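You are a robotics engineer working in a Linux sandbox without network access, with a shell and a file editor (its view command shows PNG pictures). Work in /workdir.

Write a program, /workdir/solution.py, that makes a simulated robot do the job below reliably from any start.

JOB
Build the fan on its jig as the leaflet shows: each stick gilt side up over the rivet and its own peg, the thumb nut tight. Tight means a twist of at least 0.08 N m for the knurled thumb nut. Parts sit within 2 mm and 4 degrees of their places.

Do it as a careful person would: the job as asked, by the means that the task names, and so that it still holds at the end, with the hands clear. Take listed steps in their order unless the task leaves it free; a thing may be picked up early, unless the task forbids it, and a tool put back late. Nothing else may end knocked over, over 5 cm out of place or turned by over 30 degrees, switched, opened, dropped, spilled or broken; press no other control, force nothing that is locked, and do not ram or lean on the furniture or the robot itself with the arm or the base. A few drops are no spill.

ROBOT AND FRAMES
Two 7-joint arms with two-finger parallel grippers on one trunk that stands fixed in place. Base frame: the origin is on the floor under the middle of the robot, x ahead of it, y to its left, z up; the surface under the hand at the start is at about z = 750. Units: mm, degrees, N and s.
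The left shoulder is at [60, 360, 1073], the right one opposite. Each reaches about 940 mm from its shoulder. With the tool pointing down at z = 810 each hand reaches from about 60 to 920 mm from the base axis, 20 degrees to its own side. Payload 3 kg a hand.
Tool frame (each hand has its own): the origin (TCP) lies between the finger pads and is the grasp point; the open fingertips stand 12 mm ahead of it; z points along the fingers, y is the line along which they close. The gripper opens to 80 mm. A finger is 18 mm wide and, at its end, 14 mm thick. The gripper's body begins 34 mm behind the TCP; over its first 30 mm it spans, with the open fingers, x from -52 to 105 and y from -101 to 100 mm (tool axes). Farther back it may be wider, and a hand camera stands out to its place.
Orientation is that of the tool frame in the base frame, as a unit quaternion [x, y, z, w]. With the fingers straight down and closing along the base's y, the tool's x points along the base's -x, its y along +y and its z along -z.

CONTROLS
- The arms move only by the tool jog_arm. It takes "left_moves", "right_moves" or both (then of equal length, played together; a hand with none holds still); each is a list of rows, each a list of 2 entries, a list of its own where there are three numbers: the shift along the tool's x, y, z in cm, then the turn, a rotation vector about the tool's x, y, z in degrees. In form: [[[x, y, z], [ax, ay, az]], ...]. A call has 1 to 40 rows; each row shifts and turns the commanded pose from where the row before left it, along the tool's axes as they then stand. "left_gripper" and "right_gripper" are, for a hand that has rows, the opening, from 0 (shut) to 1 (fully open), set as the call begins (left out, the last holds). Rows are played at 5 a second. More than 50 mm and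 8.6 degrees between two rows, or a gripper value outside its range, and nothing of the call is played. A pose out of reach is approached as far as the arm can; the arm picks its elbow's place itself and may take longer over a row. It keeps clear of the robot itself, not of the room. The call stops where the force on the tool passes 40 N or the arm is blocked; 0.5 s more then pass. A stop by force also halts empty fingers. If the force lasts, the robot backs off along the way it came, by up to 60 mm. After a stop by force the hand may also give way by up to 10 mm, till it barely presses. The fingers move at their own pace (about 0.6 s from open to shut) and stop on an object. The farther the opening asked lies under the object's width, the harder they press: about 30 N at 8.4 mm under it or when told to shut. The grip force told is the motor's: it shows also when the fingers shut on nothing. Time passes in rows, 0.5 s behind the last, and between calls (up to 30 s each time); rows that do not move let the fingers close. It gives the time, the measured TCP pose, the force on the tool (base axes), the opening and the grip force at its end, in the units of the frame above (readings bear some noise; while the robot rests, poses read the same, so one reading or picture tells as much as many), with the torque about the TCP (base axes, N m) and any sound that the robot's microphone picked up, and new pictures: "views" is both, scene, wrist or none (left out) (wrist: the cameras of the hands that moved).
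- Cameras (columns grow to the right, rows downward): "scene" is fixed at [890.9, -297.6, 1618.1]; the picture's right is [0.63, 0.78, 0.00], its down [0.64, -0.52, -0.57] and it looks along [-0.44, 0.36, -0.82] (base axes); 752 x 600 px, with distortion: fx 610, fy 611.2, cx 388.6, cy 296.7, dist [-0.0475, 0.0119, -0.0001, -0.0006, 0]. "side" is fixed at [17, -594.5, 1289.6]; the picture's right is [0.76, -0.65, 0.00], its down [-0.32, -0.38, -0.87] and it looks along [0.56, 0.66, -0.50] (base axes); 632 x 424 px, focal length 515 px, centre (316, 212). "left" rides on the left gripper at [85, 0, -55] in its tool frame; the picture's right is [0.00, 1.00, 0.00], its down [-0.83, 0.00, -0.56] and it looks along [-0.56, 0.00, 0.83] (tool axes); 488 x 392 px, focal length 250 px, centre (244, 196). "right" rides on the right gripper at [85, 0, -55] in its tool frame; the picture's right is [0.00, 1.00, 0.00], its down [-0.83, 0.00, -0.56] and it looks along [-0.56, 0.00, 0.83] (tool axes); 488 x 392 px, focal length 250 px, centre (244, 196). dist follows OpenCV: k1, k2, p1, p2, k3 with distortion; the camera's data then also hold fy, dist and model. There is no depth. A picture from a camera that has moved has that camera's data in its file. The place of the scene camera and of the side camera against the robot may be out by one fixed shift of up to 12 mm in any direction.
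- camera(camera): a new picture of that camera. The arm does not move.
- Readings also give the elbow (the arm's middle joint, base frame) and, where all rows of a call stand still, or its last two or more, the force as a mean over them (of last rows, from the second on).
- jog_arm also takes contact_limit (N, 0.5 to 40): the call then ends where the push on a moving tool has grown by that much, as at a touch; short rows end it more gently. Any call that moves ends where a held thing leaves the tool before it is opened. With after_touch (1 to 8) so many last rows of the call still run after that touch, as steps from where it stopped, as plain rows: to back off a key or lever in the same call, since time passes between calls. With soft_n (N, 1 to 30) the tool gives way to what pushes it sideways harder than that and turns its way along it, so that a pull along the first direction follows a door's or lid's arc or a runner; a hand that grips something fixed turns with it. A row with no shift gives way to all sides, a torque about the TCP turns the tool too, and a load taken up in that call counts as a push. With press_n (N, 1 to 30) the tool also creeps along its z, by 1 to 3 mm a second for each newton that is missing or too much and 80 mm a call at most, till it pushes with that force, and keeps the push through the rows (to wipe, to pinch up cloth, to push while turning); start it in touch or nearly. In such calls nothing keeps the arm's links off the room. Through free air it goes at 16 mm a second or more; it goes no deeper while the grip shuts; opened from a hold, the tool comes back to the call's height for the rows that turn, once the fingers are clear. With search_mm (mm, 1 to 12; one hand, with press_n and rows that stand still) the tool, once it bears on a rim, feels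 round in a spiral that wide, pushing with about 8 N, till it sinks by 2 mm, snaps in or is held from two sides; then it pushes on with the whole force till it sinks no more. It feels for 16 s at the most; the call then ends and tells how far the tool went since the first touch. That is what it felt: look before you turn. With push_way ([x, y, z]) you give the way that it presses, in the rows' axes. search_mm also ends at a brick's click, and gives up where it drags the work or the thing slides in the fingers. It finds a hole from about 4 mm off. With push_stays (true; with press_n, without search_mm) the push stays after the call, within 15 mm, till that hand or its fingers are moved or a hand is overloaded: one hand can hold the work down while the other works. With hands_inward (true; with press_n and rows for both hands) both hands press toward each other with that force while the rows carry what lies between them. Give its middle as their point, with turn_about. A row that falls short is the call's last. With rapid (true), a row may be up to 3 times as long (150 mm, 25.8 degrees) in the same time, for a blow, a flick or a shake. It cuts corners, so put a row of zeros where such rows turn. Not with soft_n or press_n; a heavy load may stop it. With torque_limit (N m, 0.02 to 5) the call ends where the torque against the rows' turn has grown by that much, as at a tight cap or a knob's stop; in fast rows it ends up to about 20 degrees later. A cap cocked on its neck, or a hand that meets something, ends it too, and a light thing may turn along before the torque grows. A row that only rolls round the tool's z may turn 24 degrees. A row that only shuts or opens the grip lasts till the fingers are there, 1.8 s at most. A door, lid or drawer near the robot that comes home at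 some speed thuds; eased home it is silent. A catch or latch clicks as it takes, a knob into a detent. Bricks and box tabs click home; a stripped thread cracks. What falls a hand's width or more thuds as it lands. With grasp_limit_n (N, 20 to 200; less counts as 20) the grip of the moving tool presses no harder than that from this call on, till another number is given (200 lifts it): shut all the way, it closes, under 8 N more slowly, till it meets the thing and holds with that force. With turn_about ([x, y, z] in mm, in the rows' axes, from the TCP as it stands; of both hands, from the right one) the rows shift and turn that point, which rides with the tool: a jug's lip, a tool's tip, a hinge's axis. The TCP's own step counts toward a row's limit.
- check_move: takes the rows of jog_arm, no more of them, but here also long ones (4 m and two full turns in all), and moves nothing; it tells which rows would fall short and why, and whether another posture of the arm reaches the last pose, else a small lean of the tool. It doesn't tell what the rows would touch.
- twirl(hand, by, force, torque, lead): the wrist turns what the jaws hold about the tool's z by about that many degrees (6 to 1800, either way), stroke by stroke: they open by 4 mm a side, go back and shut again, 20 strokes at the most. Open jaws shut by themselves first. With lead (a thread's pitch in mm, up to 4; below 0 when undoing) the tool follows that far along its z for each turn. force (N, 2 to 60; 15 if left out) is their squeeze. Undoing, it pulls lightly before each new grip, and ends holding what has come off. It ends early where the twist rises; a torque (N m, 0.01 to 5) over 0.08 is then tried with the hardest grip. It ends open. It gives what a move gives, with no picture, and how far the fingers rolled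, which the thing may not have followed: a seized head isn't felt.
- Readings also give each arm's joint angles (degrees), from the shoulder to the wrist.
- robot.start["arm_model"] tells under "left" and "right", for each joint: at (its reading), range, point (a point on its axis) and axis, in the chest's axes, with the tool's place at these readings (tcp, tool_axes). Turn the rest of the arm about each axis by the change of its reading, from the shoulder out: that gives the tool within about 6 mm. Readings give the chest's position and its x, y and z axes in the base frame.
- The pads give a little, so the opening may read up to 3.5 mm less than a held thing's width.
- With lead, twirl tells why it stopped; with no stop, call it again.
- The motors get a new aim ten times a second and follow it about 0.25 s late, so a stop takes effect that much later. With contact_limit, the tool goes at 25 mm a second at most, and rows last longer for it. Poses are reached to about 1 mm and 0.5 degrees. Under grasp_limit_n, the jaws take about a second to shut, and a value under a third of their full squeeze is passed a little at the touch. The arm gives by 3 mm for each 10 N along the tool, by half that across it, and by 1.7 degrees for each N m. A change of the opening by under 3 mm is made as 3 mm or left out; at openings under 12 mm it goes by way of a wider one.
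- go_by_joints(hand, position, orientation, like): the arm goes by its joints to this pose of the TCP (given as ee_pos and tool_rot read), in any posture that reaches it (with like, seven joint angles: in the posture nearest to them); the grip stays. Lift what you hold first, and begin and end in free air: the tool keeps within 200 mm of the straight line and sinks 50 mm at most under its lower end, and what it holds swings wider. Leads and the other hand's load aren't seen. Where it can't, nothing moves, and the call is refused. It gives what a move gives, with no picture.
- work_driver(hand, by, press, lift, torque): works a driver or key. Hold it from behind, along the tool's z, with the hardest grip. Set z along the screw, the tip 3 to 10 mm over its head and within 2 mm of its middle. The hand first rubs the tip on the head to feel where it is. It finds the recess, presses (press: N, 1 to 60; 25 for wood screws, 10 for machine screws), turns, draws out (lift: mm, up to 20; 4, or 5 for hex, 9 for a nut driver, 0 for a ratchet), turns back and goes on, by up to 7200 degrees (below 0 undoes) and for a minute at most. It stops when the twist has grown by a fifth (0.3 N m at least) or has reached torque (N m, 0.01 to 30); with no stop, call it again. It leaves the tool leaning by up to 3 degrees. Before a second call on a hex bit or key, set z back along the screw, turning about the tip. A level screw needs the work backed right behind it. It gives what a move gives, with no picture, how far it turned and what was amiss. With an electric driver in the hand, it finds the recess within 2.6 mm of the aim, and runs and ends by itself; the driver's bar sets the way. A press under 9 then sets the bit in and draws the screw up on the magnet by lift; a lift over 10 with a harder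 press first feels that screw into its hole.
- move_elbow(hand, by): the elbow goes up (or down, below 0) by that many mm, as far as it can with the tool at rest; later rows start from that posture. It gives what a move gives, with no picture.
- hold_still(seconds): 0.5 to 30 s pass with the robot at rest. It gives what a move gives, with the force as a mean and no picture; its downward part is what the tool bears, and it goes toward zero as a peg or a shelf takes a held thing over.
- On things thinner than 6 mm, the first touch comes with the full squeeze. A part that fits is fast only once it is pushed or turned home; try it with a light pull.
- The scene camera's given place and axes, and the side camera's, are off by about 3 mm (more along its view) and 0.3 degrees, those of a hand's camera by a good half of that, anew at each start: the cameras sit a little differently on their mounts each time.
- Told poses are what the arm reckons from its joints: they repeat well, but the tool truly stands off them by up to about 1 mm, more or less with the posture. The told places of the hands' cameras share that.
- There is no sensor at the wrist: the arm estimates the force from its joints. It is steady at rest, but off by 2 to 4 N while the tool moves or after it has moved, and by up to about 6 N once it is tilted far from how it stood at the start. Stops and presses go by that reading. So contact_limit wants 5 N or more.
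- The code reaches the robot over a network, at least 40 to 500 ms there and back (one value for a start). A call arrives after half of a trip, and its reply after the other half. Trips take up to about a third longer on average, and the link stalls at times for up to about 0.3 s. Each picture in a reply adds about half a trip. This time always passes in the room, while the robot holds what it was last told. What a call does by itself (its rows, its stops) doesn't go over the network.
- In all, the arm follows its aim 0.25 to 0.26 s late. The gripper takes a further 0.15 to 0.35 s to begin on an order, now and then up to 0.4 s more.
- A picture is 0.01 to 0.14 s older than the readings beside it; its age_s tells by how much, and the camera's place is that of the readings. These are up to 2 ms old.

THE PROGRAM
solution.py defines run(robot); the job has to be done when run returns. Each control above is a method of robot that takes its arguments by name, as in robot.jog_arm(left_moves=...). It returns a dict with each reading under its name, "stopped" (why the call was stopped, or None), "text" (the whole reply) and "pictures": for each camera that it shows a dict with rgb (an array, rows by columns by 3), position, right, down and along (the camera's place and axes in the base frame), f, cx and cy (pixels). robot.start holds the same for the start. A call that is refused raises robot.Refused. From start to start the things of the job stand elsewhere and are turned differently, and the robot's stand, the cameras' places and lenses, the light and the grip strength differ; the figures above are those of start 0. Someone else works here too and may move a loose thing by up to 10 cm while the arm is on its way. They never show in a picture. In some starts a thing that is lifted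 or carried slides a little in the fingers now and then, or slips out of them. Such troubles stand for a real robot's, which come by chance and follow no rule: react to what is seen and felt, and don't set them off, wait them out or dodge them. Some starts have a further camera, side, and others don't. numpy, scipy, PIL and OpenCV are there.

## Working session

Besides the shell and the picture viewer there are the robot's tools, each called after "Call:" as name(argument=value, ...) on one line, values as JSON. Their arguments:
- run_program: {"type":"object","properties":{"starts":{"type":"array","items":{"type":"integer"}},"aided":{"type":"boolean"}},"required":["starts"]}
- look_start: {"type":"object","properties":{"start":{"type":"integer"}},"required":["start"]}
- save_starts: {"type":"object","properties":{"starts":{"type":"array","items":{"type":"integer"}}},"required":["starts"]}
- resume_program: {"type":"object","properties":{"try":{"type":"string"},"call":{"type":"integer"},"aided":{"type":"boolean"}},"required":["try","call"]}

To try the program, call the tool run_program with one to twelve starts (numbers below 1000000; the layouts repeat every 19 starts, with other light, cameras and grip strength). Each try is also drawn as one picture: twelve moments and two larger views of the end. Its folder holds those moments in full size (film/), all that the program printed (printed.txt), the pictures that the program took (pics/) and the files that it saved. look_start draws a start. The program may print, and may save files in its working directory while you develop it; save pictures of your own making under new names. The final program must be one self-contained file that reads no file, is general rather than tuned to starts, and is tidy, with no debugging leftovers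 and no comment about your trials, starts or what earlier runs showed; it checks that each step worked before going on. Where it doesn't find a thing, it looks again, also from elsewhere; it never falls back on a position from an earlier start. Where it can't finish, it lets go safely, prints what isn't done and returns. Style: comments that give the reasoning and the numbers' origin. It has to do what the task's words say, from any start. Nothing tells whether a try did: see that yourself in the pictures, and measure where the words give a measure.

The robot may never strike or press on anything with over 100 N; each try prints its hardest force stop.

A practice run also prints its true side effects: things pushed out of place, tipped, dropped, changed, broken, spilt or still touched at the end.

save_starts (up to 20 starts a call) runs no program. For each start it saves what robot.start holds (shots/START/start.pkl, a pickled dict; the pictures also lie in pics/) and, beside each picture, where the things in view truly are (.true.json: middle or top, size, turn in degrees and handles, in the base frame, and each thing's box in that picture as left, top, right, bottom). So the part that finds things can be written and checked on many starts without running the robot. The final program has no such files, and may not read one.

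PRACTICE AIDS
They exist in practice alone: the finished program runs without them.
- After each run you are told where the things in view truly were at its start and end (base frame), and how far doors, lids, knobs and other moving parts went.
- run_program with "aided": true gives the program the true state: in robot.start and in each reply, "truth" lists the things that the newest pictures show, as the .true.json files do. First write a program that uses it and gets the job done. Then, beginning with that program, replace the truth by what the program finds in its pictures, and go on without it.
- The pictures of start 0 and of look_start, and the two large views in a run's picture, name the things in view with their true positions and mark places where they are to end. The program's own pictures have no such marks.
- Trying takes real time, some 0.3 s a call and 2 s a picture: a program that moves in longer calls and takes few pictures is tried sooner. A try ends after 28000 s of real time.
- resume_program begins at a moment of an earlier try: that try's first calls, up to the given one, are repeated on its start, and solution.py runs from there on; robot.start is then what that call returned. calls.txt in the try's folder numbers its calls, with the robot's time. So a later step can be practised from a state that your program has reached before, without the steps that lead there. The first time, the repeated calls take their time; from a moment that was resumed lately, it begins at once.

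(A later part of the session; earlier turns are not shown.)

```bash
cd /workdir; cat src/50_job.py
```

```text
# ----------------------------------------------------------------------------------------------
# The job
# ----------------------------------------------------------------------------------------------

# From here the hand cameras, looking straight down, cover the table within the arms' reach.
SURVEY = {"right": ((620, -220), (420, -220)), "left": ((620, 420), (620, 100), (420, 100), (420, 420))}
SURVEY_HEIGHT = 1090.0
# Each new go at a step that failed looks from somewhere else.
SHIFTS = ((0, 0), (0, -30), (-40, 0), (30, -60), (-30, -60), (40, 0), (0, -90), (-60, -30))
LOOK_HEIGHT = 48.0  # of the TCP over its grasp, for the last look at a part
SMALL_OPENING, STICK_OPENING = 32.0, 34.0
# Leans at which the block behind the gripper, and the camera, come within 5 mm of the table.
STEEPEST = (-50.0, 31.0)
# A stick is held by its shank, this far from the hole, with the fingertips this far under its face.
STICK_GRIP, GRIP_DEPTH = 44, 3.7
LEDGE = 24.2  # height over the rivet's foot at which the thread ends on the thicker, plain shank
# Pitch and roll that take a stick past that ledge: at 13 degrees the 2 mm wall of its hole overhangs by
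# the ledge's width, and at 19 the hole gets too narrow. LEAN_ON is the play and the arm's scatter.
TILTS, LEAN_ON = [(15, 15), (15, -15), (11, 11), (11, -11), (15, 0)], 1.6
MEETING = (520.0, 0.0)  # where a stick changes hands: both can lie on their sides there
THREAD_PITCH = 0.8
TIGHT, TIGHTENING = 0.08, 0.25  # N m: what the job asks, and what is put on, for a margin
# Offsets at which the rivet's head, with its half a millimetre of play, is tried in the seat.
SEARCH = ((0, 0), (-0.6, 0), (0.6, 0), (0, 0.6), (0, -0.6), (-1.2, 0), (1.2, 0))


# A way to take a stick. Its width is as the pads meet it, and the depth is that of the fingertips under
# its face. Only a firm grasp will do for threading.
Grasp = collections.namedtuple("Grasp", "tool opening width depth firm merit")


def overhead(x, y, z):
    """The tool pose that has the camera at this place, looking straight down."""
    rot = facing(0, -CAMERA_LEAN)
    return Pose((x, y, z) - rot @ CAMERA_PLACE, rot)


def fingertip_depth(rot):
    """How far the fingertips' lowest corner lies under the TCP."""
    return -(finger_points(0) @ rot[2]).min()


def over_ledge(ledge, held, height, pitch=0.0, roll=0.0, lean=0.0):
    """The tool pose that has a stick's hole this high over the ledge, tilted about the hole's middle."""
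    middle = Pose((-lean, -np.sign(roll) * lean, height + STICK_THICKNESS / 2), turn(y=-pitch) @ turn(x=roll))
    return ledge @ middle @ Pose(STICK_THICKNESS / 2 * UP) @ held.inverse()


def past_ledge(ledge, held, pitch, roll, steps=5):
    """Tool poses that take a stick from the rivet's thread down onto its thicker, plain shank.

    The hole has 0.7 mm of play on the thread but only 0.25 on the shank, which is less than the arm
    keeps to. So the stick is tilted and leant against the thread: the upper edge of the hole then
    touches, and that holds the lower edge just clear of the ledge. The rivet rocks a little.
    """
    shares = np.arange(1, steps + 1) / steps
    way = ([(3.5, k * pitch, k * roll, k * LEAN_ON) for k in shares]
           + [(3.5 - 4.9 * k, pitch, roll, LEAN_ON) for k in shares]
           + [(-2.2 + 0.8 * k, 4 + k * (pitch - 4), k * roll, k * LEAN_ON) for k in 1 - shares])
    return [over_ledge(ledge, held, *station) for station in way]


def twist_reached(stopped):
    """The torque at which twirl says that it ended."""
    if stopped and "rose to the torque" in stopped:
        return TIGHTENING
    told = re.search(r"about ([\d.]+) N m", stopped or "")
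    return float(told[1]) if told else 0.0


class Builder:
    def __init__(self, robot):
        self.robot = robot
        self.hands = [Hand(robot, "left"), Hand(robot, "right")]
        self.room = None
        self.count, self.nut_tight = 0, False  # count: sticks laid
        self.tried = []  # grasps that came to nothing

    # -- getting about ---------------------------------------------------------------------------

    def other(self, hand):
        return next(other for other in self.hands if other is not hand)

    def route(self, hand, goal):
        """Up, across and down to a goal. The third leg, on which the hand turns, is where there is room.

        A load is carried just clear of everything, so that a fall is short.
        """
        height = self.room.top() + 10 + max(hand.hang(hand.pose.rot), hand.hang(goal.rot))
        start, end = (pose.raised(max(0.0, height - pose.pos[2])) for pose in (hand.pose, goal))
        if hand.windings([goal]) != [0] or start.gap(end)[1] > 10 or abs(start.pos[2] - end.pos[2]) > 60:
            return [start, self.room.turning_room(start), self.room.turning_room(end), end, goal]
        return [start, start, end, end, goal]

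    def travel(self, hand, goal, above=0.0, then=(), **options):
        """Goes to a place `above` a goal, in such a way that the goal and the poses `then` stay in reach."""
        goal, then = goal.raised(above), [goal, *then]
        route = self.route(hand, goal)
        turns = hand.winding([*route, *then])
        if turns is not None:
            hand.move(*route, turns=turns, **options)
            if hand.stopped:
                raise Trouble(f"the {hand.side} hand was {hand.stopped}")
        if turns is None or hand.pose.gap(goal)[0] > 5 or hand.pose.gap(goal)[1] > 3:
            raise OutOfReach(f"the {hand.side} hand does not get there")

    def withdraw(self, hand, goal):
        """Goes to a place high over the table, as nearly as the arm can."""
        route = self.route(hand, goal)
        hand.move(*route, turns=hand.windings(route)[0])

    def untwist(self, hand):
        """Near its shoulder an arm may twist its upper arm or its forearm right round, and lose reach."""
        if max(abs(hand.joints[2]), abs(hand.joints[4])) > 50 and not hand.load:
            log('UNTWIST',hand.side,hand.joints)
            self.withdraw(hand, hand.home)
            with contextlib.suppress(self.robot.Refused):
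                hand.note(self.robot.go_by_joints(hand=hand.side, position=hand.home.pos.tolist(),
                                                  orientation=Rotation.from_matrix(hand.home.rot).as_quat().tolist(),
                                                  like=hand.home_joints))

    def park(self, hand):
        place = self.room.board.apply((0, hand.sign * (BOARD_HALF[1] + 10), 0))
        goal = Pose((540, place[1], 1050), facing(0))
        for _ in range(2):
            if hand.pose.gap(goal)[0] > 20:
                self.untwist(hand)
                self.withdraw(hand, goal)

    def choose(self, tools, merits, hands=None):
        """The hand, and the number of the best of these tool poses that it reaches.

        Poses with a merit of 1 or less are left out, and so are those close to one that was out of reach.
        The other hand is taken out of the way.
        """
        costs = {}
        for hand in self.hands if hands is None else hands:
            stretch = np.linalg.norm(tools[np.argmax(merits)].pos - hand.shoulder)
            costs[hand] = np.array([hand.strain(tool) for tool in tools]) + stretch / 20 - merits
        usable = np.flatnonzero(np.asarray(merits) > 1)
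        for hand in sorted(costs, key=lambda hand: costs[hand].min()) if len(usable) else ():
            self.park(self.other(hand))
            self.untwist(hand)
            failed = []
            for index in usable[np.argsort(costs[hand][usable])]:
                if len(failed) < 40 and not tools[index].near(failed, 30, 18):
                    if hand.winding(self.route(hand, tools[index])) is not None:
                        return hand, index
                    failed.append(tools[index])
        raise OutOfReach("no hand can get there")

    # -- looking round ---------------------------------------------------------------------------

    def survey(self, shift=(0, 0)):
        """Finds everything afresh from above, then has a close look at each small brass thing."""
        views = []
        for hand in reversed(self.hands):
            own = []
            for place in SURVEY[hand.side]:
                goal = overhead(*np.add(place, shift), SURVEY_HEIGHT)
                hand.move(goal, turns=hand.windings([goal])[0], opening=FULL_OPENING)
                own.append(hand.look())
            if hand.mount is CAMERA_PLACE:
                mount = camera_mount(own)
                if mount is None:
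                    raise Trouble(f"the {hand.side} camera does not show its fingers")
                hand.mount = mount
            for view in own:
                view.camera.pos = view.tool.apply(hand.mount)
            views += own
        laid = [stick_place(index) for index in range(self.count)]
        board = find_board(views)
        jig = board and find_jig(views, board, laid)
        if not jig:
            raise Trouble("the board or the jig is not to be seen")
        self.room = room = Room(board, jig, laid)
        room.sticks = find_sticks(views, board, room.laid_poses())
        if self.count == 0:
            room.rivet_in = self.rivet_stands()
        elif self.count == len(ORDER):
            room.nut_on = self.nut_height(self.look_at_seat()) is not None
        spots = []
        for view in views:
            for place, _ in brass_patches(view, room.yellow_things()):
                if on_table(room.board, place) and all(np.linalg.norm(place - spot) > 20 for spot in spots):
                    spots.append(place)
        log('SURVEY',P(board),P(jig),[(c,round(q.pos[2]),round(q.tilt)) for c,q in room.sticks],spots,[h.mount for h in self.hands])
        for spot in spots:
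            if len(room.smalls) + room.rivet_in + room.nut_on < 2 and all(
                    np.linalg.norm(pose.pos - spot) > 25 for pose in room.smalls.values()):
                self.inspect(spot)

    def look_closely(self, point, before=None):
        """A view, from as near as there is room, of a small thing that stands on this point.

        If it can be, it is taken across the view `before`.
        """
        tools = [Pose(point + (NUT.grip_height + LOOK_HEIGHT) * UP - back * turn(z=heading)[:, 0],
                      facing(heading, lean)) for heading in range(0, 360, 15) for lean, back in ((0, 0), (20, 9))]
        merits = self.room.clearance(tools, SMALL_OPENING) - np.tile((0, 5), 24)
        if before:
            merits *= [1 - abs(tool.gap(before.tool)[1] - 80) / 100 for tool in tools]
        hand, index = self.choose(tools, merits)
        self.travel(hand, tools[index], opening=SMALL_OPENING)
        return hand.look()

    def inspect(self, spot):
        """Looks at a place from close by and from two sides, and notes the small parts that lie there."""
        room = self.room
        point = np.append(spot[:2], room.ground(spot))
        try:
            view = self.look_closely(point)
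            patches = [patch for place, patch in brass_patches(view, room.yellow_things())
                       if on_table(room.board, place) and np.linalg.norm(place - spot) < 25]
            views = [view, self.look_closely(point, view)] if patches else []
        except OutOfReach:
            return
        for patch in patches:
            found = recognise(views, patch, room.ground)
            if found:
                room.smalls[found[0].name] = found[1]
                log('FOUND',found[0].name,P(found[1])); tlog(found[0].name)

    def check_jig(self, view, stick=None):
        """Takes the jig's place from a close view, which a further stick may partly hide."""
        room = self.room
        cover = [room.jig.inverse() @ stick] if stick else []
        jig, share = fit_outline(lambda eye: jig_outline(eye, room.laid, cover), room.jig, [view],
                                 (3, 3, 1.0, 0.1, 0.1, 1))
        log('  jig',P(jig),round(share,2))
        if share < 0.5:
            raise Trouble("the jig is not where it was")
        room.jig = level(jig.pos, jig.yaw)

    def check_rivet(self, view):
        """The pose of the rivet in its seat, where it has half a millimetre of play."""
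        foot = max(HEAD_HEIGHT, stick_place(self.count).pos[2] - SEAT_FLOOR - STICK_THICKNESS) + 0.5
        seat = self.room.jig.raised(SEAT_FLOOR)
        rivet, share = fit_outline(lambda eye: shank_outline(eye, foot), seat, [view],
                                   (0.4, 0.4, 0.05, 0.05, 0.05, 0.05), (3, 2, 1.5))
        log('  rivet',(seat.inverse()@rivet).pos,round(share,2))
        if share < 0.4:
            raise Trouble("the rivet does not stand in its seat")
        return rivet

    def look_at_seat(self, before=None):
        view = self.look_closely(self.room.jig.apply((0, 0, SEAT_FLOOR + RIVET_LENGTH - NUT.grip_height)), before)
        self.check_jig(view)
        return view

    def rivet_stands(self, view=None):
        """Whether the bare rivet stands in its seat; cocked on the rim it would lean by 12 degrees.

        Toppled along the line of sight it looks much the same, so it is looked at from two sides.
        """
        for second in (False, True):
            if second or not view:
                view = self.look_at_seat(view)
            seat = self.room.jig.raised(SEAT_FLOOR)
            rivet, share = fit_outline(lambda eye: shank_outline(eye, HEAD_HEIGHT), seat, [view],
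                                       (1, 1, 0.3, 3, 3, 0.1))
            brass = brass_share(view, [rivet.apply(lathe(((1.5, HEAD_HEIGHT), (1.5, 30))))])
            log('RIVET',P(seat.inverse()@rivet),round(share,2),round(brass,2)); tlog('rivet')
            if share < 0.6 or brass < 0.6 or rivet.tilt > 5:
                return False
        return True

    def nut_height(self, view):
        """How far the nut stands over the thread's end; None if it isn't on the rivet."""
        end = self.room.jig.raised(SEAT_FLOOR + LEDGE)
        nut, share = max((fit_outline(nut_outline, end.raised(height), [view], (0.5, 0.5, 3, 1, 1, 0.1))
                          for height in (0, 5)), key=lambda fit: fit[1])
        brass = brass_share(view, [nut.apply(NUT_BODIES[0])])
        log('NUT',P(end.inverse()@nut),round(share,2),round(brass,2)); tlog('nut')
        return nut.pos[2] - end.pos[2] if share > 0.6 and brass > 0.4 else None

    # -- the rivet and the nut -------------------------------------------------------------------

    def grasp_at(self, part, pose, rot, offset=0.0):
        """The tool pose that holds a small part low down, `offset` along the pads from their middle."""
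        floor = pose.apply(np.vstack(part.bodies))[:, 2].min()
        if pose.tilt < 30:
            point, height = pose.apply((0, 0, part.grip_height)), part.grip_height - FINGERTIP
        else:
            point, height = pose.apply(part.middle) - 3 * rot[:, 2], 1.5
        return Pose((*(point + offset * rot[:, 0])[:2], floor + height + fingertip_depth(rot)), rot)
< truncated lines 289-528 >
...))
        self.tried.append(grasp.tool)
        hand.move(grasp.tool.raised(10), opening=grasp.opening)
        shallow, free_force = grasp.depth < GRIP_DEPTH, hand.force
        if shallow:
            hand.settle(grasp.tool.raised(10), rounds=1)
        if hand.lower(hand.pose.pos[2] - grasp.tool.pos[2] + 4 * shallow, step=3 if grasp.firm else 1.5):
            hand.rest(free_force)
            grasp = grasp._replace(firm=False)
        log('  down',hand.pose.pos[2]-grasp.tool.pos[2])
        if hand.pose.pos[2] > grasp.tool.pos[2] + grasp.depth - 0.7:
            raise Trouble(f"the fingers met something beside the {colour} stick")
        hand.grip_edges(grasp.width)
        held = hand.pose.inverse() @ seen
        held.pos[1] -= held.apply((held.pos[0], 0, 0))[1]  # the pads have centred it
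        room.sticks, hand.load = others, (colour, held)
        return grasp.firm, share_of("gilt", seen.apply(GILT_POINTS), [view]) > 0.3

    def turn_over(self, giver):
        """Holds a stick on edge between the arms, for the other hand to take it from its other face."""
        taker, (colour, held) = self.other(giver), giver.load
        along = max((STICK_GRIP, 75), key=lambda x: abs(x - held.pos[0]))
        width = stick_width(along)
        stick = Pose((*MEETING, self.room.top() + 130), turn(x=-90 * giver.sign))  # a hand is 208 mm wide
        flipped = stick @ Pose(-STICK_THICKNESS * UP, turn(x=180))
        grasp = flipped @ Pose((along, 0, FINGERTIP - 7), DOWN)
        self.untwist(taker)
        for hand, goal in ((giver, stick @ held.inverse()), (taker, grasp @ Pose((0, 0, -60)))):
            self.travel(hand, Pose(goal.pos + (0, 70 * hand.sign, 0), facing(0)))
            hand.move(goal, opening=None if hand is giver else width + 24)
        giver.check_grip()
        taker.move(grasp, step=4, contact_limit=8)
        log('MEET',giver.pose.gap(stick @ held.inverse()),taker.pose.gap(grasp))
        taker.grip_edges(width)
        taker.load = colour, taker.pose.inverse() @ flipped
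        giver.release(giver.opening + 24, -giver.pose.rot[:, 2])
        for hand in (giver, taker):
            hand.move(Pose(hand.pose.pos + (0, 70 * hand.sign, 0), facing(0)))
        self.park(giver)
        return taker

    def put_stick(self, hand, side):
        """Lays the stick in a hand on a free stretch of the rails, if it can be on this side (+1: left).

        The hand has room to lean by 15 degrees. A stick that sits further aslant settles as it is let go.
        """
        colour, held = hand.load
        slant = rotation_vector(DOWN @ held.rot)
        left = turn(*slant * max(0.0, 1 - 15 / max(np.linalg.norm(slant), 1)))
        lowest = (np.vstack(STICK_BODIES) @ left[2]).min()
        places, room_left = self.room.rack_places()
        tools = [place @ Pose(-lowest * UP, left) @ held.inverse() for place in places]
        ways = np.array([tool.gap(hand.pose)[0] for tool in tools])
        wanted = [side * self.room.board.inverse().apply(place.pos)[1] > 0 for place in places]
        merits = np.minimum(room_left, 12) + 8 + 8 * np.array(wanted) - ways / 100
        _, index = self.choose(tools, merits * (self.room.room_for(HAND_BODY, tools) > 0), [hand])
        log('PUTBACK',colour,P(places[index]),room_left[index],slant)
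        self.travel(hand, tools[index], above=10)
        hand.lower(10)
        hand.release(hand.opening + 14)
        self.room.sticks.append((colour, places[index]))

    def check_stick(self, hand, view):
        """Where a stick sits in the fingers. It turns between the pads easily, so that is tried too."""
        hand.check_grip()
        colour, held = hand.load
        pivot, fits = Pose((0, 0, held.pos[2])), []
        for pitch, slide in itertools.product((0, 4, -4, 9, -9, 15), (0, 5, -5)):
            guess = view.tool @ pivot @ Pose((slide, 0, 0), turn(y=pitch)) @ pivot.inverse() @ held
            fits.append(fit_outline(stick_outline, guess, [view], (2, 2, 2, 2, 2, 2)))
            if fits[-1][1] > 0.85:
                break
        pose, share = max(fits, key=lambda fit: fit[1])
        log('  held',(view.tool.inverse()@pose).pos,rotation_vector(DOWN@view.tool.rot.T@pose.rot),round(share,2),len(fits))
        if share < 0.65:
            raise Trouble(f"the {colour} stick has slid in the fingers")
        hand.load = colour, view.tool.inverse() @ pose
        return hand.load[1]

    def thread_stick(self, hand):
        """Brings the stick in a hand down over the rivet, past the ledge, and onto the stick before."""
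        room, index, held = self.room, self.count, hand.load[1]
        ledge = room.jig @ level((0, 0, SEAT_FLOOR + LEDGE), stick_place(index).yaw)

        def at(height, pitch=0.0):
            return over_ledge(ledge, held, height, pitch)

        for attempt in range(4):
            self.travel(hand, at(RIVET_LENGTH - LEDGE + 8).shifted(14 * ledge.rot[:, 0]),
                        then=[at(3.5), at(0, 11)])
            view = hand.look()
            held = self.check_stick(hand, view)
            if angle_between(held.rot[:, 2], -UP) > 12 or not 35 < held.pos[0] < 53:
                raise Trouble("the stick sits badly in the fingers")
            self.check_jig(view, view.tool @ held)
            foot = self.check_rivet(view).pos
            ledge = level(foot + LEDGE * UP, bearing(room.jig.apply(peg_shoulder(index)) - foot))
            hand.move(at(10))
            hand.settle(at(10), held.pos, rounds=2)
            hand.move(at(3.5), step=2)
            tilts = TILTS[attempt % 2:] + TILTS[:1]
            tilt = next((tilt for tilt in tilts if hand.reaches(past_ledge(ledge, held, *tilt))), None)
            if tilt is None:
                hand.move(at(12), step=3)
                raise OutOfReach(f"the {hand.side} hand cannot tilt the stick there")
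            hand.move(*past_ledge(ledge, held, *tilt))
            view = hand.look()
            before=held
            held = self.check_stick(hand, view)
            height = (ledge.inverse() @ view.tool @ held).pos[2] - STICK_THICKNESS
            log('TRIAL',index,attempt,view.n,tilt,(ledge.inverse() @ view.tool @ held).pos-(0,0,2),'slip',rotation_vector(before.rot.T@held.rot))
            if height > -1.5 and height < 2:
                # Too near the ledge to tell: a stick that is caught does not follow the hand further.
                hand.move(hand.pose.raised(-1.5))
                view = hand.look()
                held = self.check_stick(hand, view)
                height = (ledge.inverse() @ view.tool @ held).pos[2] - STICK_THICKNESS
                log('TRIAL+',height)
            if height < -1.2:
                hand.settle(at(height, 4), held.pos, rounds=1)
                return self.sink_stick(hand, ledge, height)
            hand.move(at(max(height, 0) + 1), at(12), step=3)
        raise Trouble("the stick does not go over the rivet")

    def sink_stick(self, hand, ledge, height):
        """Takes a stick from this height on the rivet's shank down to its place, and lets go.

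        The fingertips must stay over the stick before; for the last ones that takes a slight slope.
        """
        held = hand.load[1]
        seat = stick_place(self.count).pos[2] - STICK_THICKNESS - SEAT_FLOOR - LEDGE
        above = seat + 0.3 + max(0.0, -held.inverse().apply(finger_points(14))[:, 2].min() - STICK_THICKNESS)
        slope = math.degrees(max(0.0, above + 2.2) / 35)
        way = [over_ledge(ledge, held, station, slope) for station in (height, min(above, -2.2))]
        hand.jog(hand.rows(way, 3) + [STILL], contact_limit=6)
        hand.release(26)

    def handle_stick(self, hand, stick, view):
        """Grips a stick and takes it a step further. Tells whether it should now lie in its place.

        One that lay awkwardly, or gilt side down, is first laid on the rails. One that is on the rivet's
        shank already is only turned onto its peg: pulled off, it could bind and lift the rivet.
        """
        firm, gilt_up = self.grip_stick(hand, stick, view)
        ledge = self.room.jig @ level((0, 0, SEAT_FLOOR + LEDGE), stick_place(self.count).yaw)
        hole = (ledge.inverse() @ hand.pose @ hand.load[1]).pos
        if gilt_up and np.linalg.norm(hole[:2]) < 2.5 and hole[2] < 0.5:
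            ledge, height = ledge @ Pose((*hole[:2], 0)), min(hole[2] - 0.5, -2.2)
            log('ON SHANK',hole)
            hand.move(over_ledge(ledge, hand.load[1], height, 4), step=2)
            self.sink_stick(hand, ledge, height)
            return True
        hand.move(hand.pose.raised(10), step=5)
        hand.check_grip()
        self.tried = []
        if firm and gilt_up:
            self.thread_stick(hand)
            return True
        if gilt_up:
            self.travel(hand, hand.pose, above=30)
        else:
            hand = self.turn_over(hand)
        self.check_stick(hand, hand.look())
        self.put_stick(hand, hand.sign)
        return False

    def lay_stick(self):
        """Lays the next stick. A hand that lacks the reach leaves it to the other."""
        room, unable = self.room, []
        for _ in range(5):
            stick, hand, tool = self.choose_stick(ORDER[self.count], unable)
            try:
                self.travel(hand, tool, above=LOOK_HEIGHT, opening=STICK_OPENING)
                view = hand.look()
                if max(stick.gap(room.jig @ stick_place(self.count))) < 8 and self.lies_in_place(view):
                    room.sticks = [entry for entry in room.sticks if entry[1] is not stick]
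                elif not self.handle_stick(hand, stick, view):
                    continue
                elif not self.lies_in_place(hand.look()):
                    raise Trouble("the stick does not lie in its place")
                room.laid.append(stick_place(self.count))
                self.count += 1
                return
            except OutOfReach as far:
                log('HANDOVER',far)
                unable.append(hand)
                if hand.load:
                    self.put_stick(hand, -hand.sign)
                elif self.other(hand).load:
                    raise
        raise Trouble("neither hand gets the stick to its place")

    # -- the nut ---------------------------------------------------------------------------------

    def over_rivet(self, height, hands=None):
        """A hand, and its pose for holding the nut this high over the thread's end."""
        point = self.room.jig.apply((0, 0, SEAT_FLOOR + LEDGE + height + NUT.grip_height))
        tools = [Pose(point, facing(heading)) for heading in range(0, 360, 20)]
        hand, index = self.choose(tools, np.full(len(tools), 10.0), hands)
        return hand, tools[index]

    def start_nut(self):
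        """Sets the nut on the rivet's tip. Returns the hand, which still holds it."""
        hand, _ = self.fetch_small(NUT)
        _, tool = self.over_rivet(RIVET_LENGTH - LEDGE + 8, [hand])
        self.travel(hand, tool @ Pose((-50, 0, 0)), then=[tool])  # the nut must not hide the rivet
        view = hand.look()
        held = self.check_small(hand, view)
        self.check_jig(view)
        goal = Pose(self.check_rivet(view).apply((0, 0, RIVET_LENGTH + 3)) - tool.rot @ held.pos, tool.rot)
        hand.move(goal)
        hand.settle(goal, held.pos)
        hand.check_grip()
        hand.advance(8, 6)
        log('NUT on',(goal.inverse()@hand.pose).pos,hand.stopped is not None)
        return hand

    def screw_nut(self):
        """Runs the nut down in rounds of two turns, looking after each, until the twist has risen."""
        hand = None if self.room.nut_on else self.start_nut()
        height = 2.0
        for _ in range(8):
            if not (hand and hand.load):
                hand, tool = self.over_rivet(max(height - 1, 0), hand and [hand])
                self.travel(hand, tool, above=12, opening=SMALL_OPENING + 4)
                hand.settle(tool.raised(12), rounds=1)
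                hand.lower(12)
            hand.note(self.robot.twirl(hand=hand.side, by=720, lead=THREAD_PITCH, torque=TIGHTENING))
            log('  twirl',hand.reply.get('fingers rolled'),hand.stopped)
            twist = twist_reached(hand.stopped)
            hand.release(SMALL_OPENING + 4)
            view = hand.look()
            self.check_jig(view)
            height = self.nut_height(view)
            if height is None:
                raise Trouble("the nut is not on the rivet")
            if twist > 1.5 * TIGHT and height < 1.5:  # the thread is 5 mm long
                self.nut_tight = True
                return
        raise Trouble("the nut does not run down")

    # -- the whole -------------------------------------------------------------------------------

    def put_down(self, hand):
        """Sets down what a hand holds: in a good place if it can, or else just where it is."""
        try:
            if hand.load[0] in ORDER:
                self.put_stick(hand, hand.sign)
            else:
                self.put_small(hand, 0)
        except (Trouble, self.robot.Refused):
            if hand.opening > 2.0:
                hand.lower(hand.pose.pos[2] - self.room.ground(hand.pose.pos) - FINGERTIP)
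                hand.release(hand.opening + 14)

    def clear_hands(self):
        """Empties the hands and takes them out of the way, the lower one first."""
        for hand in sorted(self.hands, key=lambda hand: hand.pose.pos[2]):
            with contextlib.suppress(Trouble, self.robot.Refused):
                hand.jog([STILL])
                if hand.load and hand.opening > 2.0:
                    self.put_down(hand)
                elif hand.opening < 10:
                    hand.set_opening(12)  # a stick that has turned on edge reads like empty fingers
                hand.load = None
                self.park(hand)

    def steps(self):
        """Does the steps that are left, and yields after each."""
        if not self.room.rivet_in:
            self.seat_rivet()
            yield
        while self.count < len(ORDER):
            self.lay_stick()
            yield
        self.screw_nut()

    def undone(self):
        left = [] if self.room and self.room.rivet_in else ["the rivet"]
        left += [f"the {colour} stick" for colour in ORDER[self.count:]]
        return left + ([] if self.nut_tight else ["the thumb nut"])

    def build(self):
        failures = 0
        while not self.nut_tight and failures < len(SHIFTS):
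            try:
                self.survey(SHIFTS[failures])
                for _ in self.steps():
                    failures = 0
            except (Trouble, self.robot.Refused) as trouble:
                print(f"Looking again: {trouble}")
                log('TROUBLE',trouble)
                failures += 1
            if self.room:
                self.clear_hands()
        print("Not done: " + ", ".join(self.undone()) if self.undone() else "The fan is built.")


def run(robot):
    Builder(robot).build()
```

```bash
cd /workdir; sed -n 285,532p src/50_job.py
```

```text
            point, height = pose.apply((0, 0, part.grip_height)), part.grip_height - FINGERTIP
        else:
            point, height = pose.apply(part.middle) - 3 * rot[:, 2], 1.5
        return Pose((*(point + offset * rot[:, 0])[:2], floor + height + fingertip_depth(rot)), rot)

    def pick_small(self, part, grasps, merits):
        """Takes a small part by the best of these grasps. Returns the hand and the part's pose in it."""
        room, pose = self.room, self.room.smalls[part.name]
        grasps = grasps + [grasp.raised(4) for grasp in grasps]  # in case something low is in the way
        merits = np.append(merits, merits - 8) - [60 * grasp.near(self.tried, 6, 25) for grasp in grasps]
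        clearance = room.clearance(grasps, SMALL_OPENING, pose)
        hand, index = self.choose(grasps, np.where(clearance > 1.5, clearance + merits + 80, 0))
        log('PICK',part.name,hand.side,P(grasps[index]),heading_and_swing(grasps[index].rot),clearance[index])
        self.tried.append(grasps[index])
        self.travel(hand, grasps[index], above=LOOK_HEIGHT, opening=SMALL_OPENING)
        seen, share = fit_resting(part, pose, hand.look())
        log('  seen',P(seen),round(share,2)); tlog(part.name)
        if share < 0.5:
            raise Trouble(f"the {part.name} is not where it was")
        grasp = grasps[index].shifted((seen.apply(part.middle) - pose.apply(part.middle)) * (1, 1, 0))
        hand.move(grasp.raised(16))
        hand.settle(grasp.raised(16), rounds=1)
        hand.lower(hand.pose.pos[2] - grasp.pos[2])
        if hand.pose.pos[2] > grasp.pos[2] + 4:
            raise Trouble(f"the fingers met something beside the {part.name}")
        hand.set_opening(0)
        held = hand.pose.inverse() @ seen
        held.pos[1] -= held.apply(part.middle)[1]  # the pads have centred it
        del room.smalls[part.name]
        hand.load = part, held
        hand.move(hand.pose.raised(15), step=8)
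        hand.check_grip()
        self.tried = []
        return hand, held

    def put_small(self, hand, lean):
        """Sets the small part in a hand down on open felt, with the hand at this lean.

        The place leaves room to take the part again at the steepest leans, along the way its axis lies.
        """
        room, (part, held) = self.room, hand.load
        across = 90 if abs(held.rot[1, 2]) > 0.7 else 0
        places = room.board.apply([(x, y, 0) for x in range(-150, 151, 25) for y in range(-200, 201, 25)])
        others = room.solids()[2:] + room.walls()
        places = places[distance_to(others, places) > 35]
        tools, room_left = [], []
        for heading in range(0, 360, 30):
            rot = facing(heading + across, lean)
            lowest = max(fingertip_depth(rot), -(held.apply(np.vstack(part.bodies)) @ rot[2]).min())
            offset = (rot @ held.apply(part.middle)) * (1, 1, 0) - (lowest + 0.5) * UP
            puts = [Pose(place - offset, rot) for place in places]
            steep = [[Pose(place + (2 + fingertip_depth(rot)) * UP, rot) for place in places]
                     for rot in (facing(heading, extreme) for extreme in STEEPEST)]
            tools += puts
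            room_left.append(np.min([room.clearance(poses, SMALL_OPENING)
                                     for poses in ([put.raised(1.5) for put in puts], *steep)], axis=0))
        ways = np.array([tool.gap(hand.pose)[0] for tool in tools])
        _, index = self.choose(tools, np.concatenate(room_left) - ways / 200, [hand])
        log('PUT',part.name,P(tools[index]),heading_and_swing(tools[index].rot),np.concatenate(room_left)[index])
        self.travel(hand, tools[index], above=12)
        hand.check_grip()
        hand.lower(12)
        spot = (hand.pose @ held).apply(part.middle)
        hand.release(SMALL_OPENING)
        return spot

    def fetch_small(self, part):
        """Takes a small part upright, with the fingers straight down and on its axis.

        One that lies on its side or upside down is first turned up, a quarter turn at a time, by
        taking it at one steepest lean and setting it down at the other. One that is hemmed in is first
        moved to open felt.
        """
        for _ in range(6):
            if part.name not in self.room.smalls:
                raise Trouble(f"the {part.name} is not to be seen")
            pose = self.room.smalls[part.name]
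            axis, lying = pose.rot[:, 2], 30 < pose.tilt < 150
            if lying:
                skews = [(side + skew, -abs(skew) / 4) for side in (0, 180) for skew in (-12, -6, 0, 6, 12)]
                headings = [(bearing(axis) + skew, merit) for skew, merit in skews]
            else:
                headings = [(heading, 0) for heading in range(0, 360, 10)]
            options = []  # merit, orientation, offset
            for heading, merit in headings:
                options += [(merit - abs(offset) / 4, facing(heading, lean), offset)
                            for lean in (-20, 0, 20) for offset in (-4, 0, 4)]
                if pose.tilt < 30:
                    options.append((100, facing(heading), 0))
                for lean, other in (STEEPEST, STEEPEST[::-1]):
                    turned = facing(heading, other) @ facing(heading, lean).T @ axis
                    if angle_between(turned, UP) < pose.tilt - 60:
                        options.append((100 + merit, facing(heading, lean), 0))
            if lying and part is NUT:
                options += [(-2, facing(bearing(axis) + side), 0) for side in (90, -90)]
            grasps = [self.grasp_at(part, pose, rot, offset) for _, rot, offset in options]
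            hand, held = self.pick_small(part, grasps, np.array([option[0] for option in options]))
            lean = -heading_and_swing(hand.pose.rot)[1][1]
            if pose.tilt < 30 and abs(lean) < 5 and abs(held.pos[0]) < 2.5:
                return hand, held
            if not -30 < lean < 25:
                lean = STEEPEST[int(lean < 0)]
            self.inspect(self.put_small(hand, lean))
        raise Trouble(f"the {part.name} does not stand up")

    def check_small(self, hand, view, doubt=0.7):
        """Where the rivet or the nut sits in the fingers; `doubt` is that of its height there, in mm.

        Its side can be as dark as the plate, and a fit may then settle on the wrong edge, 3.4 mm off.
        So fits are started from several places along the pads.
        """
        hand.check_grip()
        part, held = hand.load
        pose, share = max((fit_outline(part.outline, view.tool @ held.shifted((slide, 0, 0)), [view],
                                       (1.5, 1, doubt, 0.5, 1, 4), (3, 2, 1.5))
                           for slide in (0, 1.7, -1.7, 3.4, -3.4)), key=lambda fit: fit[1])
        log('  held',P(held),'->',P(view.tool.inverse()@pose),round(share,2))
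        hand.load = part, view.tool.inverse() @ pose
        if share < 0.5 or pose.tilt > 5:
            raise Trouble(f"the {part.name} has slid in the fingers")
        return hand.load[1]

    def seat_rivet(self):
        """Sets the rivet's square head in the seat, whose floor is the jig's plate.

        A touch on the plate beside the seat tells the height at which the head is home, and with that
        how far under the camera it hangs, which one picture cannot.
        """
        hand, held = self.fetch_small(RIVET)

        def over_seat(quarter, ahead=0.0):
            seat = self.room.jig @ level((ahead, 0, SEAT_FLOOR), 90 * quarter)
            rot = facing(heading_and_swing(seat.rot @ held.rot.T)[0])
            return Pose(seat.pos - rot @ held.pos, rot)

        _, quarter = self.choose([over_seat(k) for k in range(4)], np.full(4, 10.0), [hand])
        self.travel(hand, over_seat(quarter, 30), above=7, then=[over_seat(quarter)])
        hand.check_grip()
        if not hand.advance(14):
            raise Trouble("the rivet does not meet the plate")
        log('  touch',hand.pose.pos[2])
        home = hand.press()
        log('  home',home,held.pos,self.room.jig.pos[2]); tlog('rivet')
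        for dither in SEARCH:
            self.travel(hand, over_seat(quarter), above=35)
            view = hand.look()
            self.check_jig(view)
            held.pos[2] = home - self.room.jig.pos[2] - SEAT_FLOOR
            held = self.check_small(hand, view, 0.1)
            goal = over_seat(quarter) @ Pose((*dither, 0))
            hand.move(goal.raised(7))
            hand.settle(goal.raised(7), held.pos)
            hand.advance(11)
            log('  seat',(goal.inverse()@hand.pose).pos,hand.stopped is not None)
            z=hand.press()
            log('  pressed',z-home)
            if z < home + 1.5:  # the seat's rim is 3 mm high
                break
        else:
            raise Trouble("the rivet does not go into its seat")
        hand.release(SMALL_OPENING)
        view = hand.look()
        self.check_jig(view)
        if not self.rivet_stands(view):
            raise Trouble("the rivet does not stand in its seat")
        self.room.rivet_in = True

    # -- the sticks ------------------------------------------------------------------------------

    def stick_grasps(self, stick, pose):
        """Ways to take a stick that is seen at `pose`.

        The fingertips go a little under it, or as deep as what lies there lets them. Where there is no
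        room to lean as the stick does, the hand leans less.
        """
        # Pictures tell the roll about the stick's length only to some degrees.
        yaw, pitch, roll = Rotation.from_matrix(pose.rot).as_euler("ZYX", degrees=True)
        pitch, roll = pitch * (abs(pitch) > 1.2), roll * (abs(roll) > 7)
        slant = math.hypot(pitch, roll)
        solids, grasps = self.room.solids(stick), []
        for lean, x, slack, aside in itertools.product((1, 0.6, 0.3) if slant > 10 else (1,),
                                                       (STICK_GRIP, 48, 38, 28, 18, 8, 70, 90, 110, 130),
                                                       (20, 8), (0, 10, -10, 20, -20)):
            rot = turn(z=yaw) @ turn(y=lean * pitch) @ turn(x=lean * roll) @ DOWN
            half = np.abs(turn(x=(1 - lean) * roll) @ (0, stick_width(x) / 2, 0))
            opening = 2 * half[1] + max(slack, 2 * abs(aside) + slack / 2)
            depth = GRIP_DEPTH + min(slant / 3, 3)
            tool = Pose(pose.apply((x, 0, 0)) + rot @ (0, aside, depth + half[2] - FINGERTIP), rot)
            tips = tool.apply(finger_points(opening))
            lift = max(0.0, np.max(height_of(solids, tips, 1.5) + 0.7 - tips[:, 2]))
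            tool, depth = tool.raised(lift), depth - lift
            firm = depth >= GRIP_DEPTH and 38 <= x <= 48 and slant < 4
            merit = (40 + 2 * firm - 8 * (depth < GRIP_DEPTH) - 2 * lift - abs(x - STICK_GRIP) / 20 + slack / 20
                     - abs(aside) / 5 - (1 - lean) * slant / 5 - 8 * tool.near(self.tried, 9, 10))
            body = distance_to(solids + self.room.walls(), tool.apply(HAND_BODY)).min()
            if body > 0 and opening < 78 and depth > 0:
                grasps.append(Grasp(tool, opening, 2 * half[1], depth, firm, merit))
        return sorted(grasps, key=lambda grasp: -grasp.merit)

    def lies_in_place(self, view):
        """Whether the next stick lies on the rivet and its peg.

        Hung up on either, one end is at least 3 mm too high, which is several pixels.
        """
        self.check_jig(view, self.room.jig @ stick_place(self.count))
        place = self.room.jig @ stick_place(self.count)
        seen, share = fit_outline(stick_outline, place, [view], (0.5, 0.5, 0.1, 0.1, 0.05, 0.4), (3, 2, 1.5))
        off = place.inverse() @ seen
        log('LAID',self.count,P(off),off.apply((135,0,0))-(135,0,0),round(share,2)); tlog(ORDER[self.count])
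        return share > 0.7 and np.linalg.norm(off.pos) < 1.8

    def choose_stick(self, colour, unable):
        """A loose stick of this colour, a hand (if it can be, not one of the `unable`) and its pose for it.

        Of the two guards, one that has fallen goes first, as it could be in the way.
        """
        room, place = self.room, self.room.jig @ stick_place(self.count)
        choice = sorted((pose for name, pose in room.sticks if name == colour),
                        key=lambda pose: (abs(room.board.inverse().apply(pose.pos)[1]) > 190, pose.gap(place)[1]))
        for barred, stick in itertools.product((unable, ()), choice):
            grasps = self.stick_grasps(stick, stick)
            hands = [hand for hand in self.hands if hand not in barred and grasps]
            with contextlib.suppress(OutOfReach):
                hand, index = self.choose([grasp.tool for grasp in grasps],
                                          np.array([grasp.merit for grasp in grasps]), hands)
                return stick, hand, grasps[index].tool
        raise Trouble(f"no {colour} stick is to be seen within reach")

    def grip_stick(self, hand, stick, view):
        """Grips the next stick, which the hand stands over and has this view of.

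        Tells whether the grasp is firm, and whether the gilt side is up.
        """
        room, colour = self.room, ORDER[self.count]
        others = [entry for entry in room.sticks if entry[1] is not stick]
        seen = find_stick(colour, [view], room.board, others + list(zip(ORDER, room.laid_poses())), stick)
        log('STICK',colour,hand.side,P(seen)); tlog(colour)
        if not seen or seen.gap(stick)[0] > 25:
            raise Trouble(f"the {colour} stick is not where it was")
        grasp = next((grasp for grasp in self.stick_grasps(stick, seen)[:10]
                      if hand.reaches([grasp.tool.raised(10), grasp.tool])), None)
        if grasp is None:
            raise OutOfReach(f"there is no way to take the {colour} stick")
        log('  grasp',(seen.inverse()@grasp.tool).pos,P(grasp.tool),grasp[1:],share_of("gilt", seen.apply(GILT_POINTS), [view]))
        self.tried.append(grasp.tool)
        hand.move(grasp.tool.raised(10), opening=grasp.opening)
        shallow, free_force = grasp.depth < GRIP_DEPTH, hand.force
        if shallow:
```

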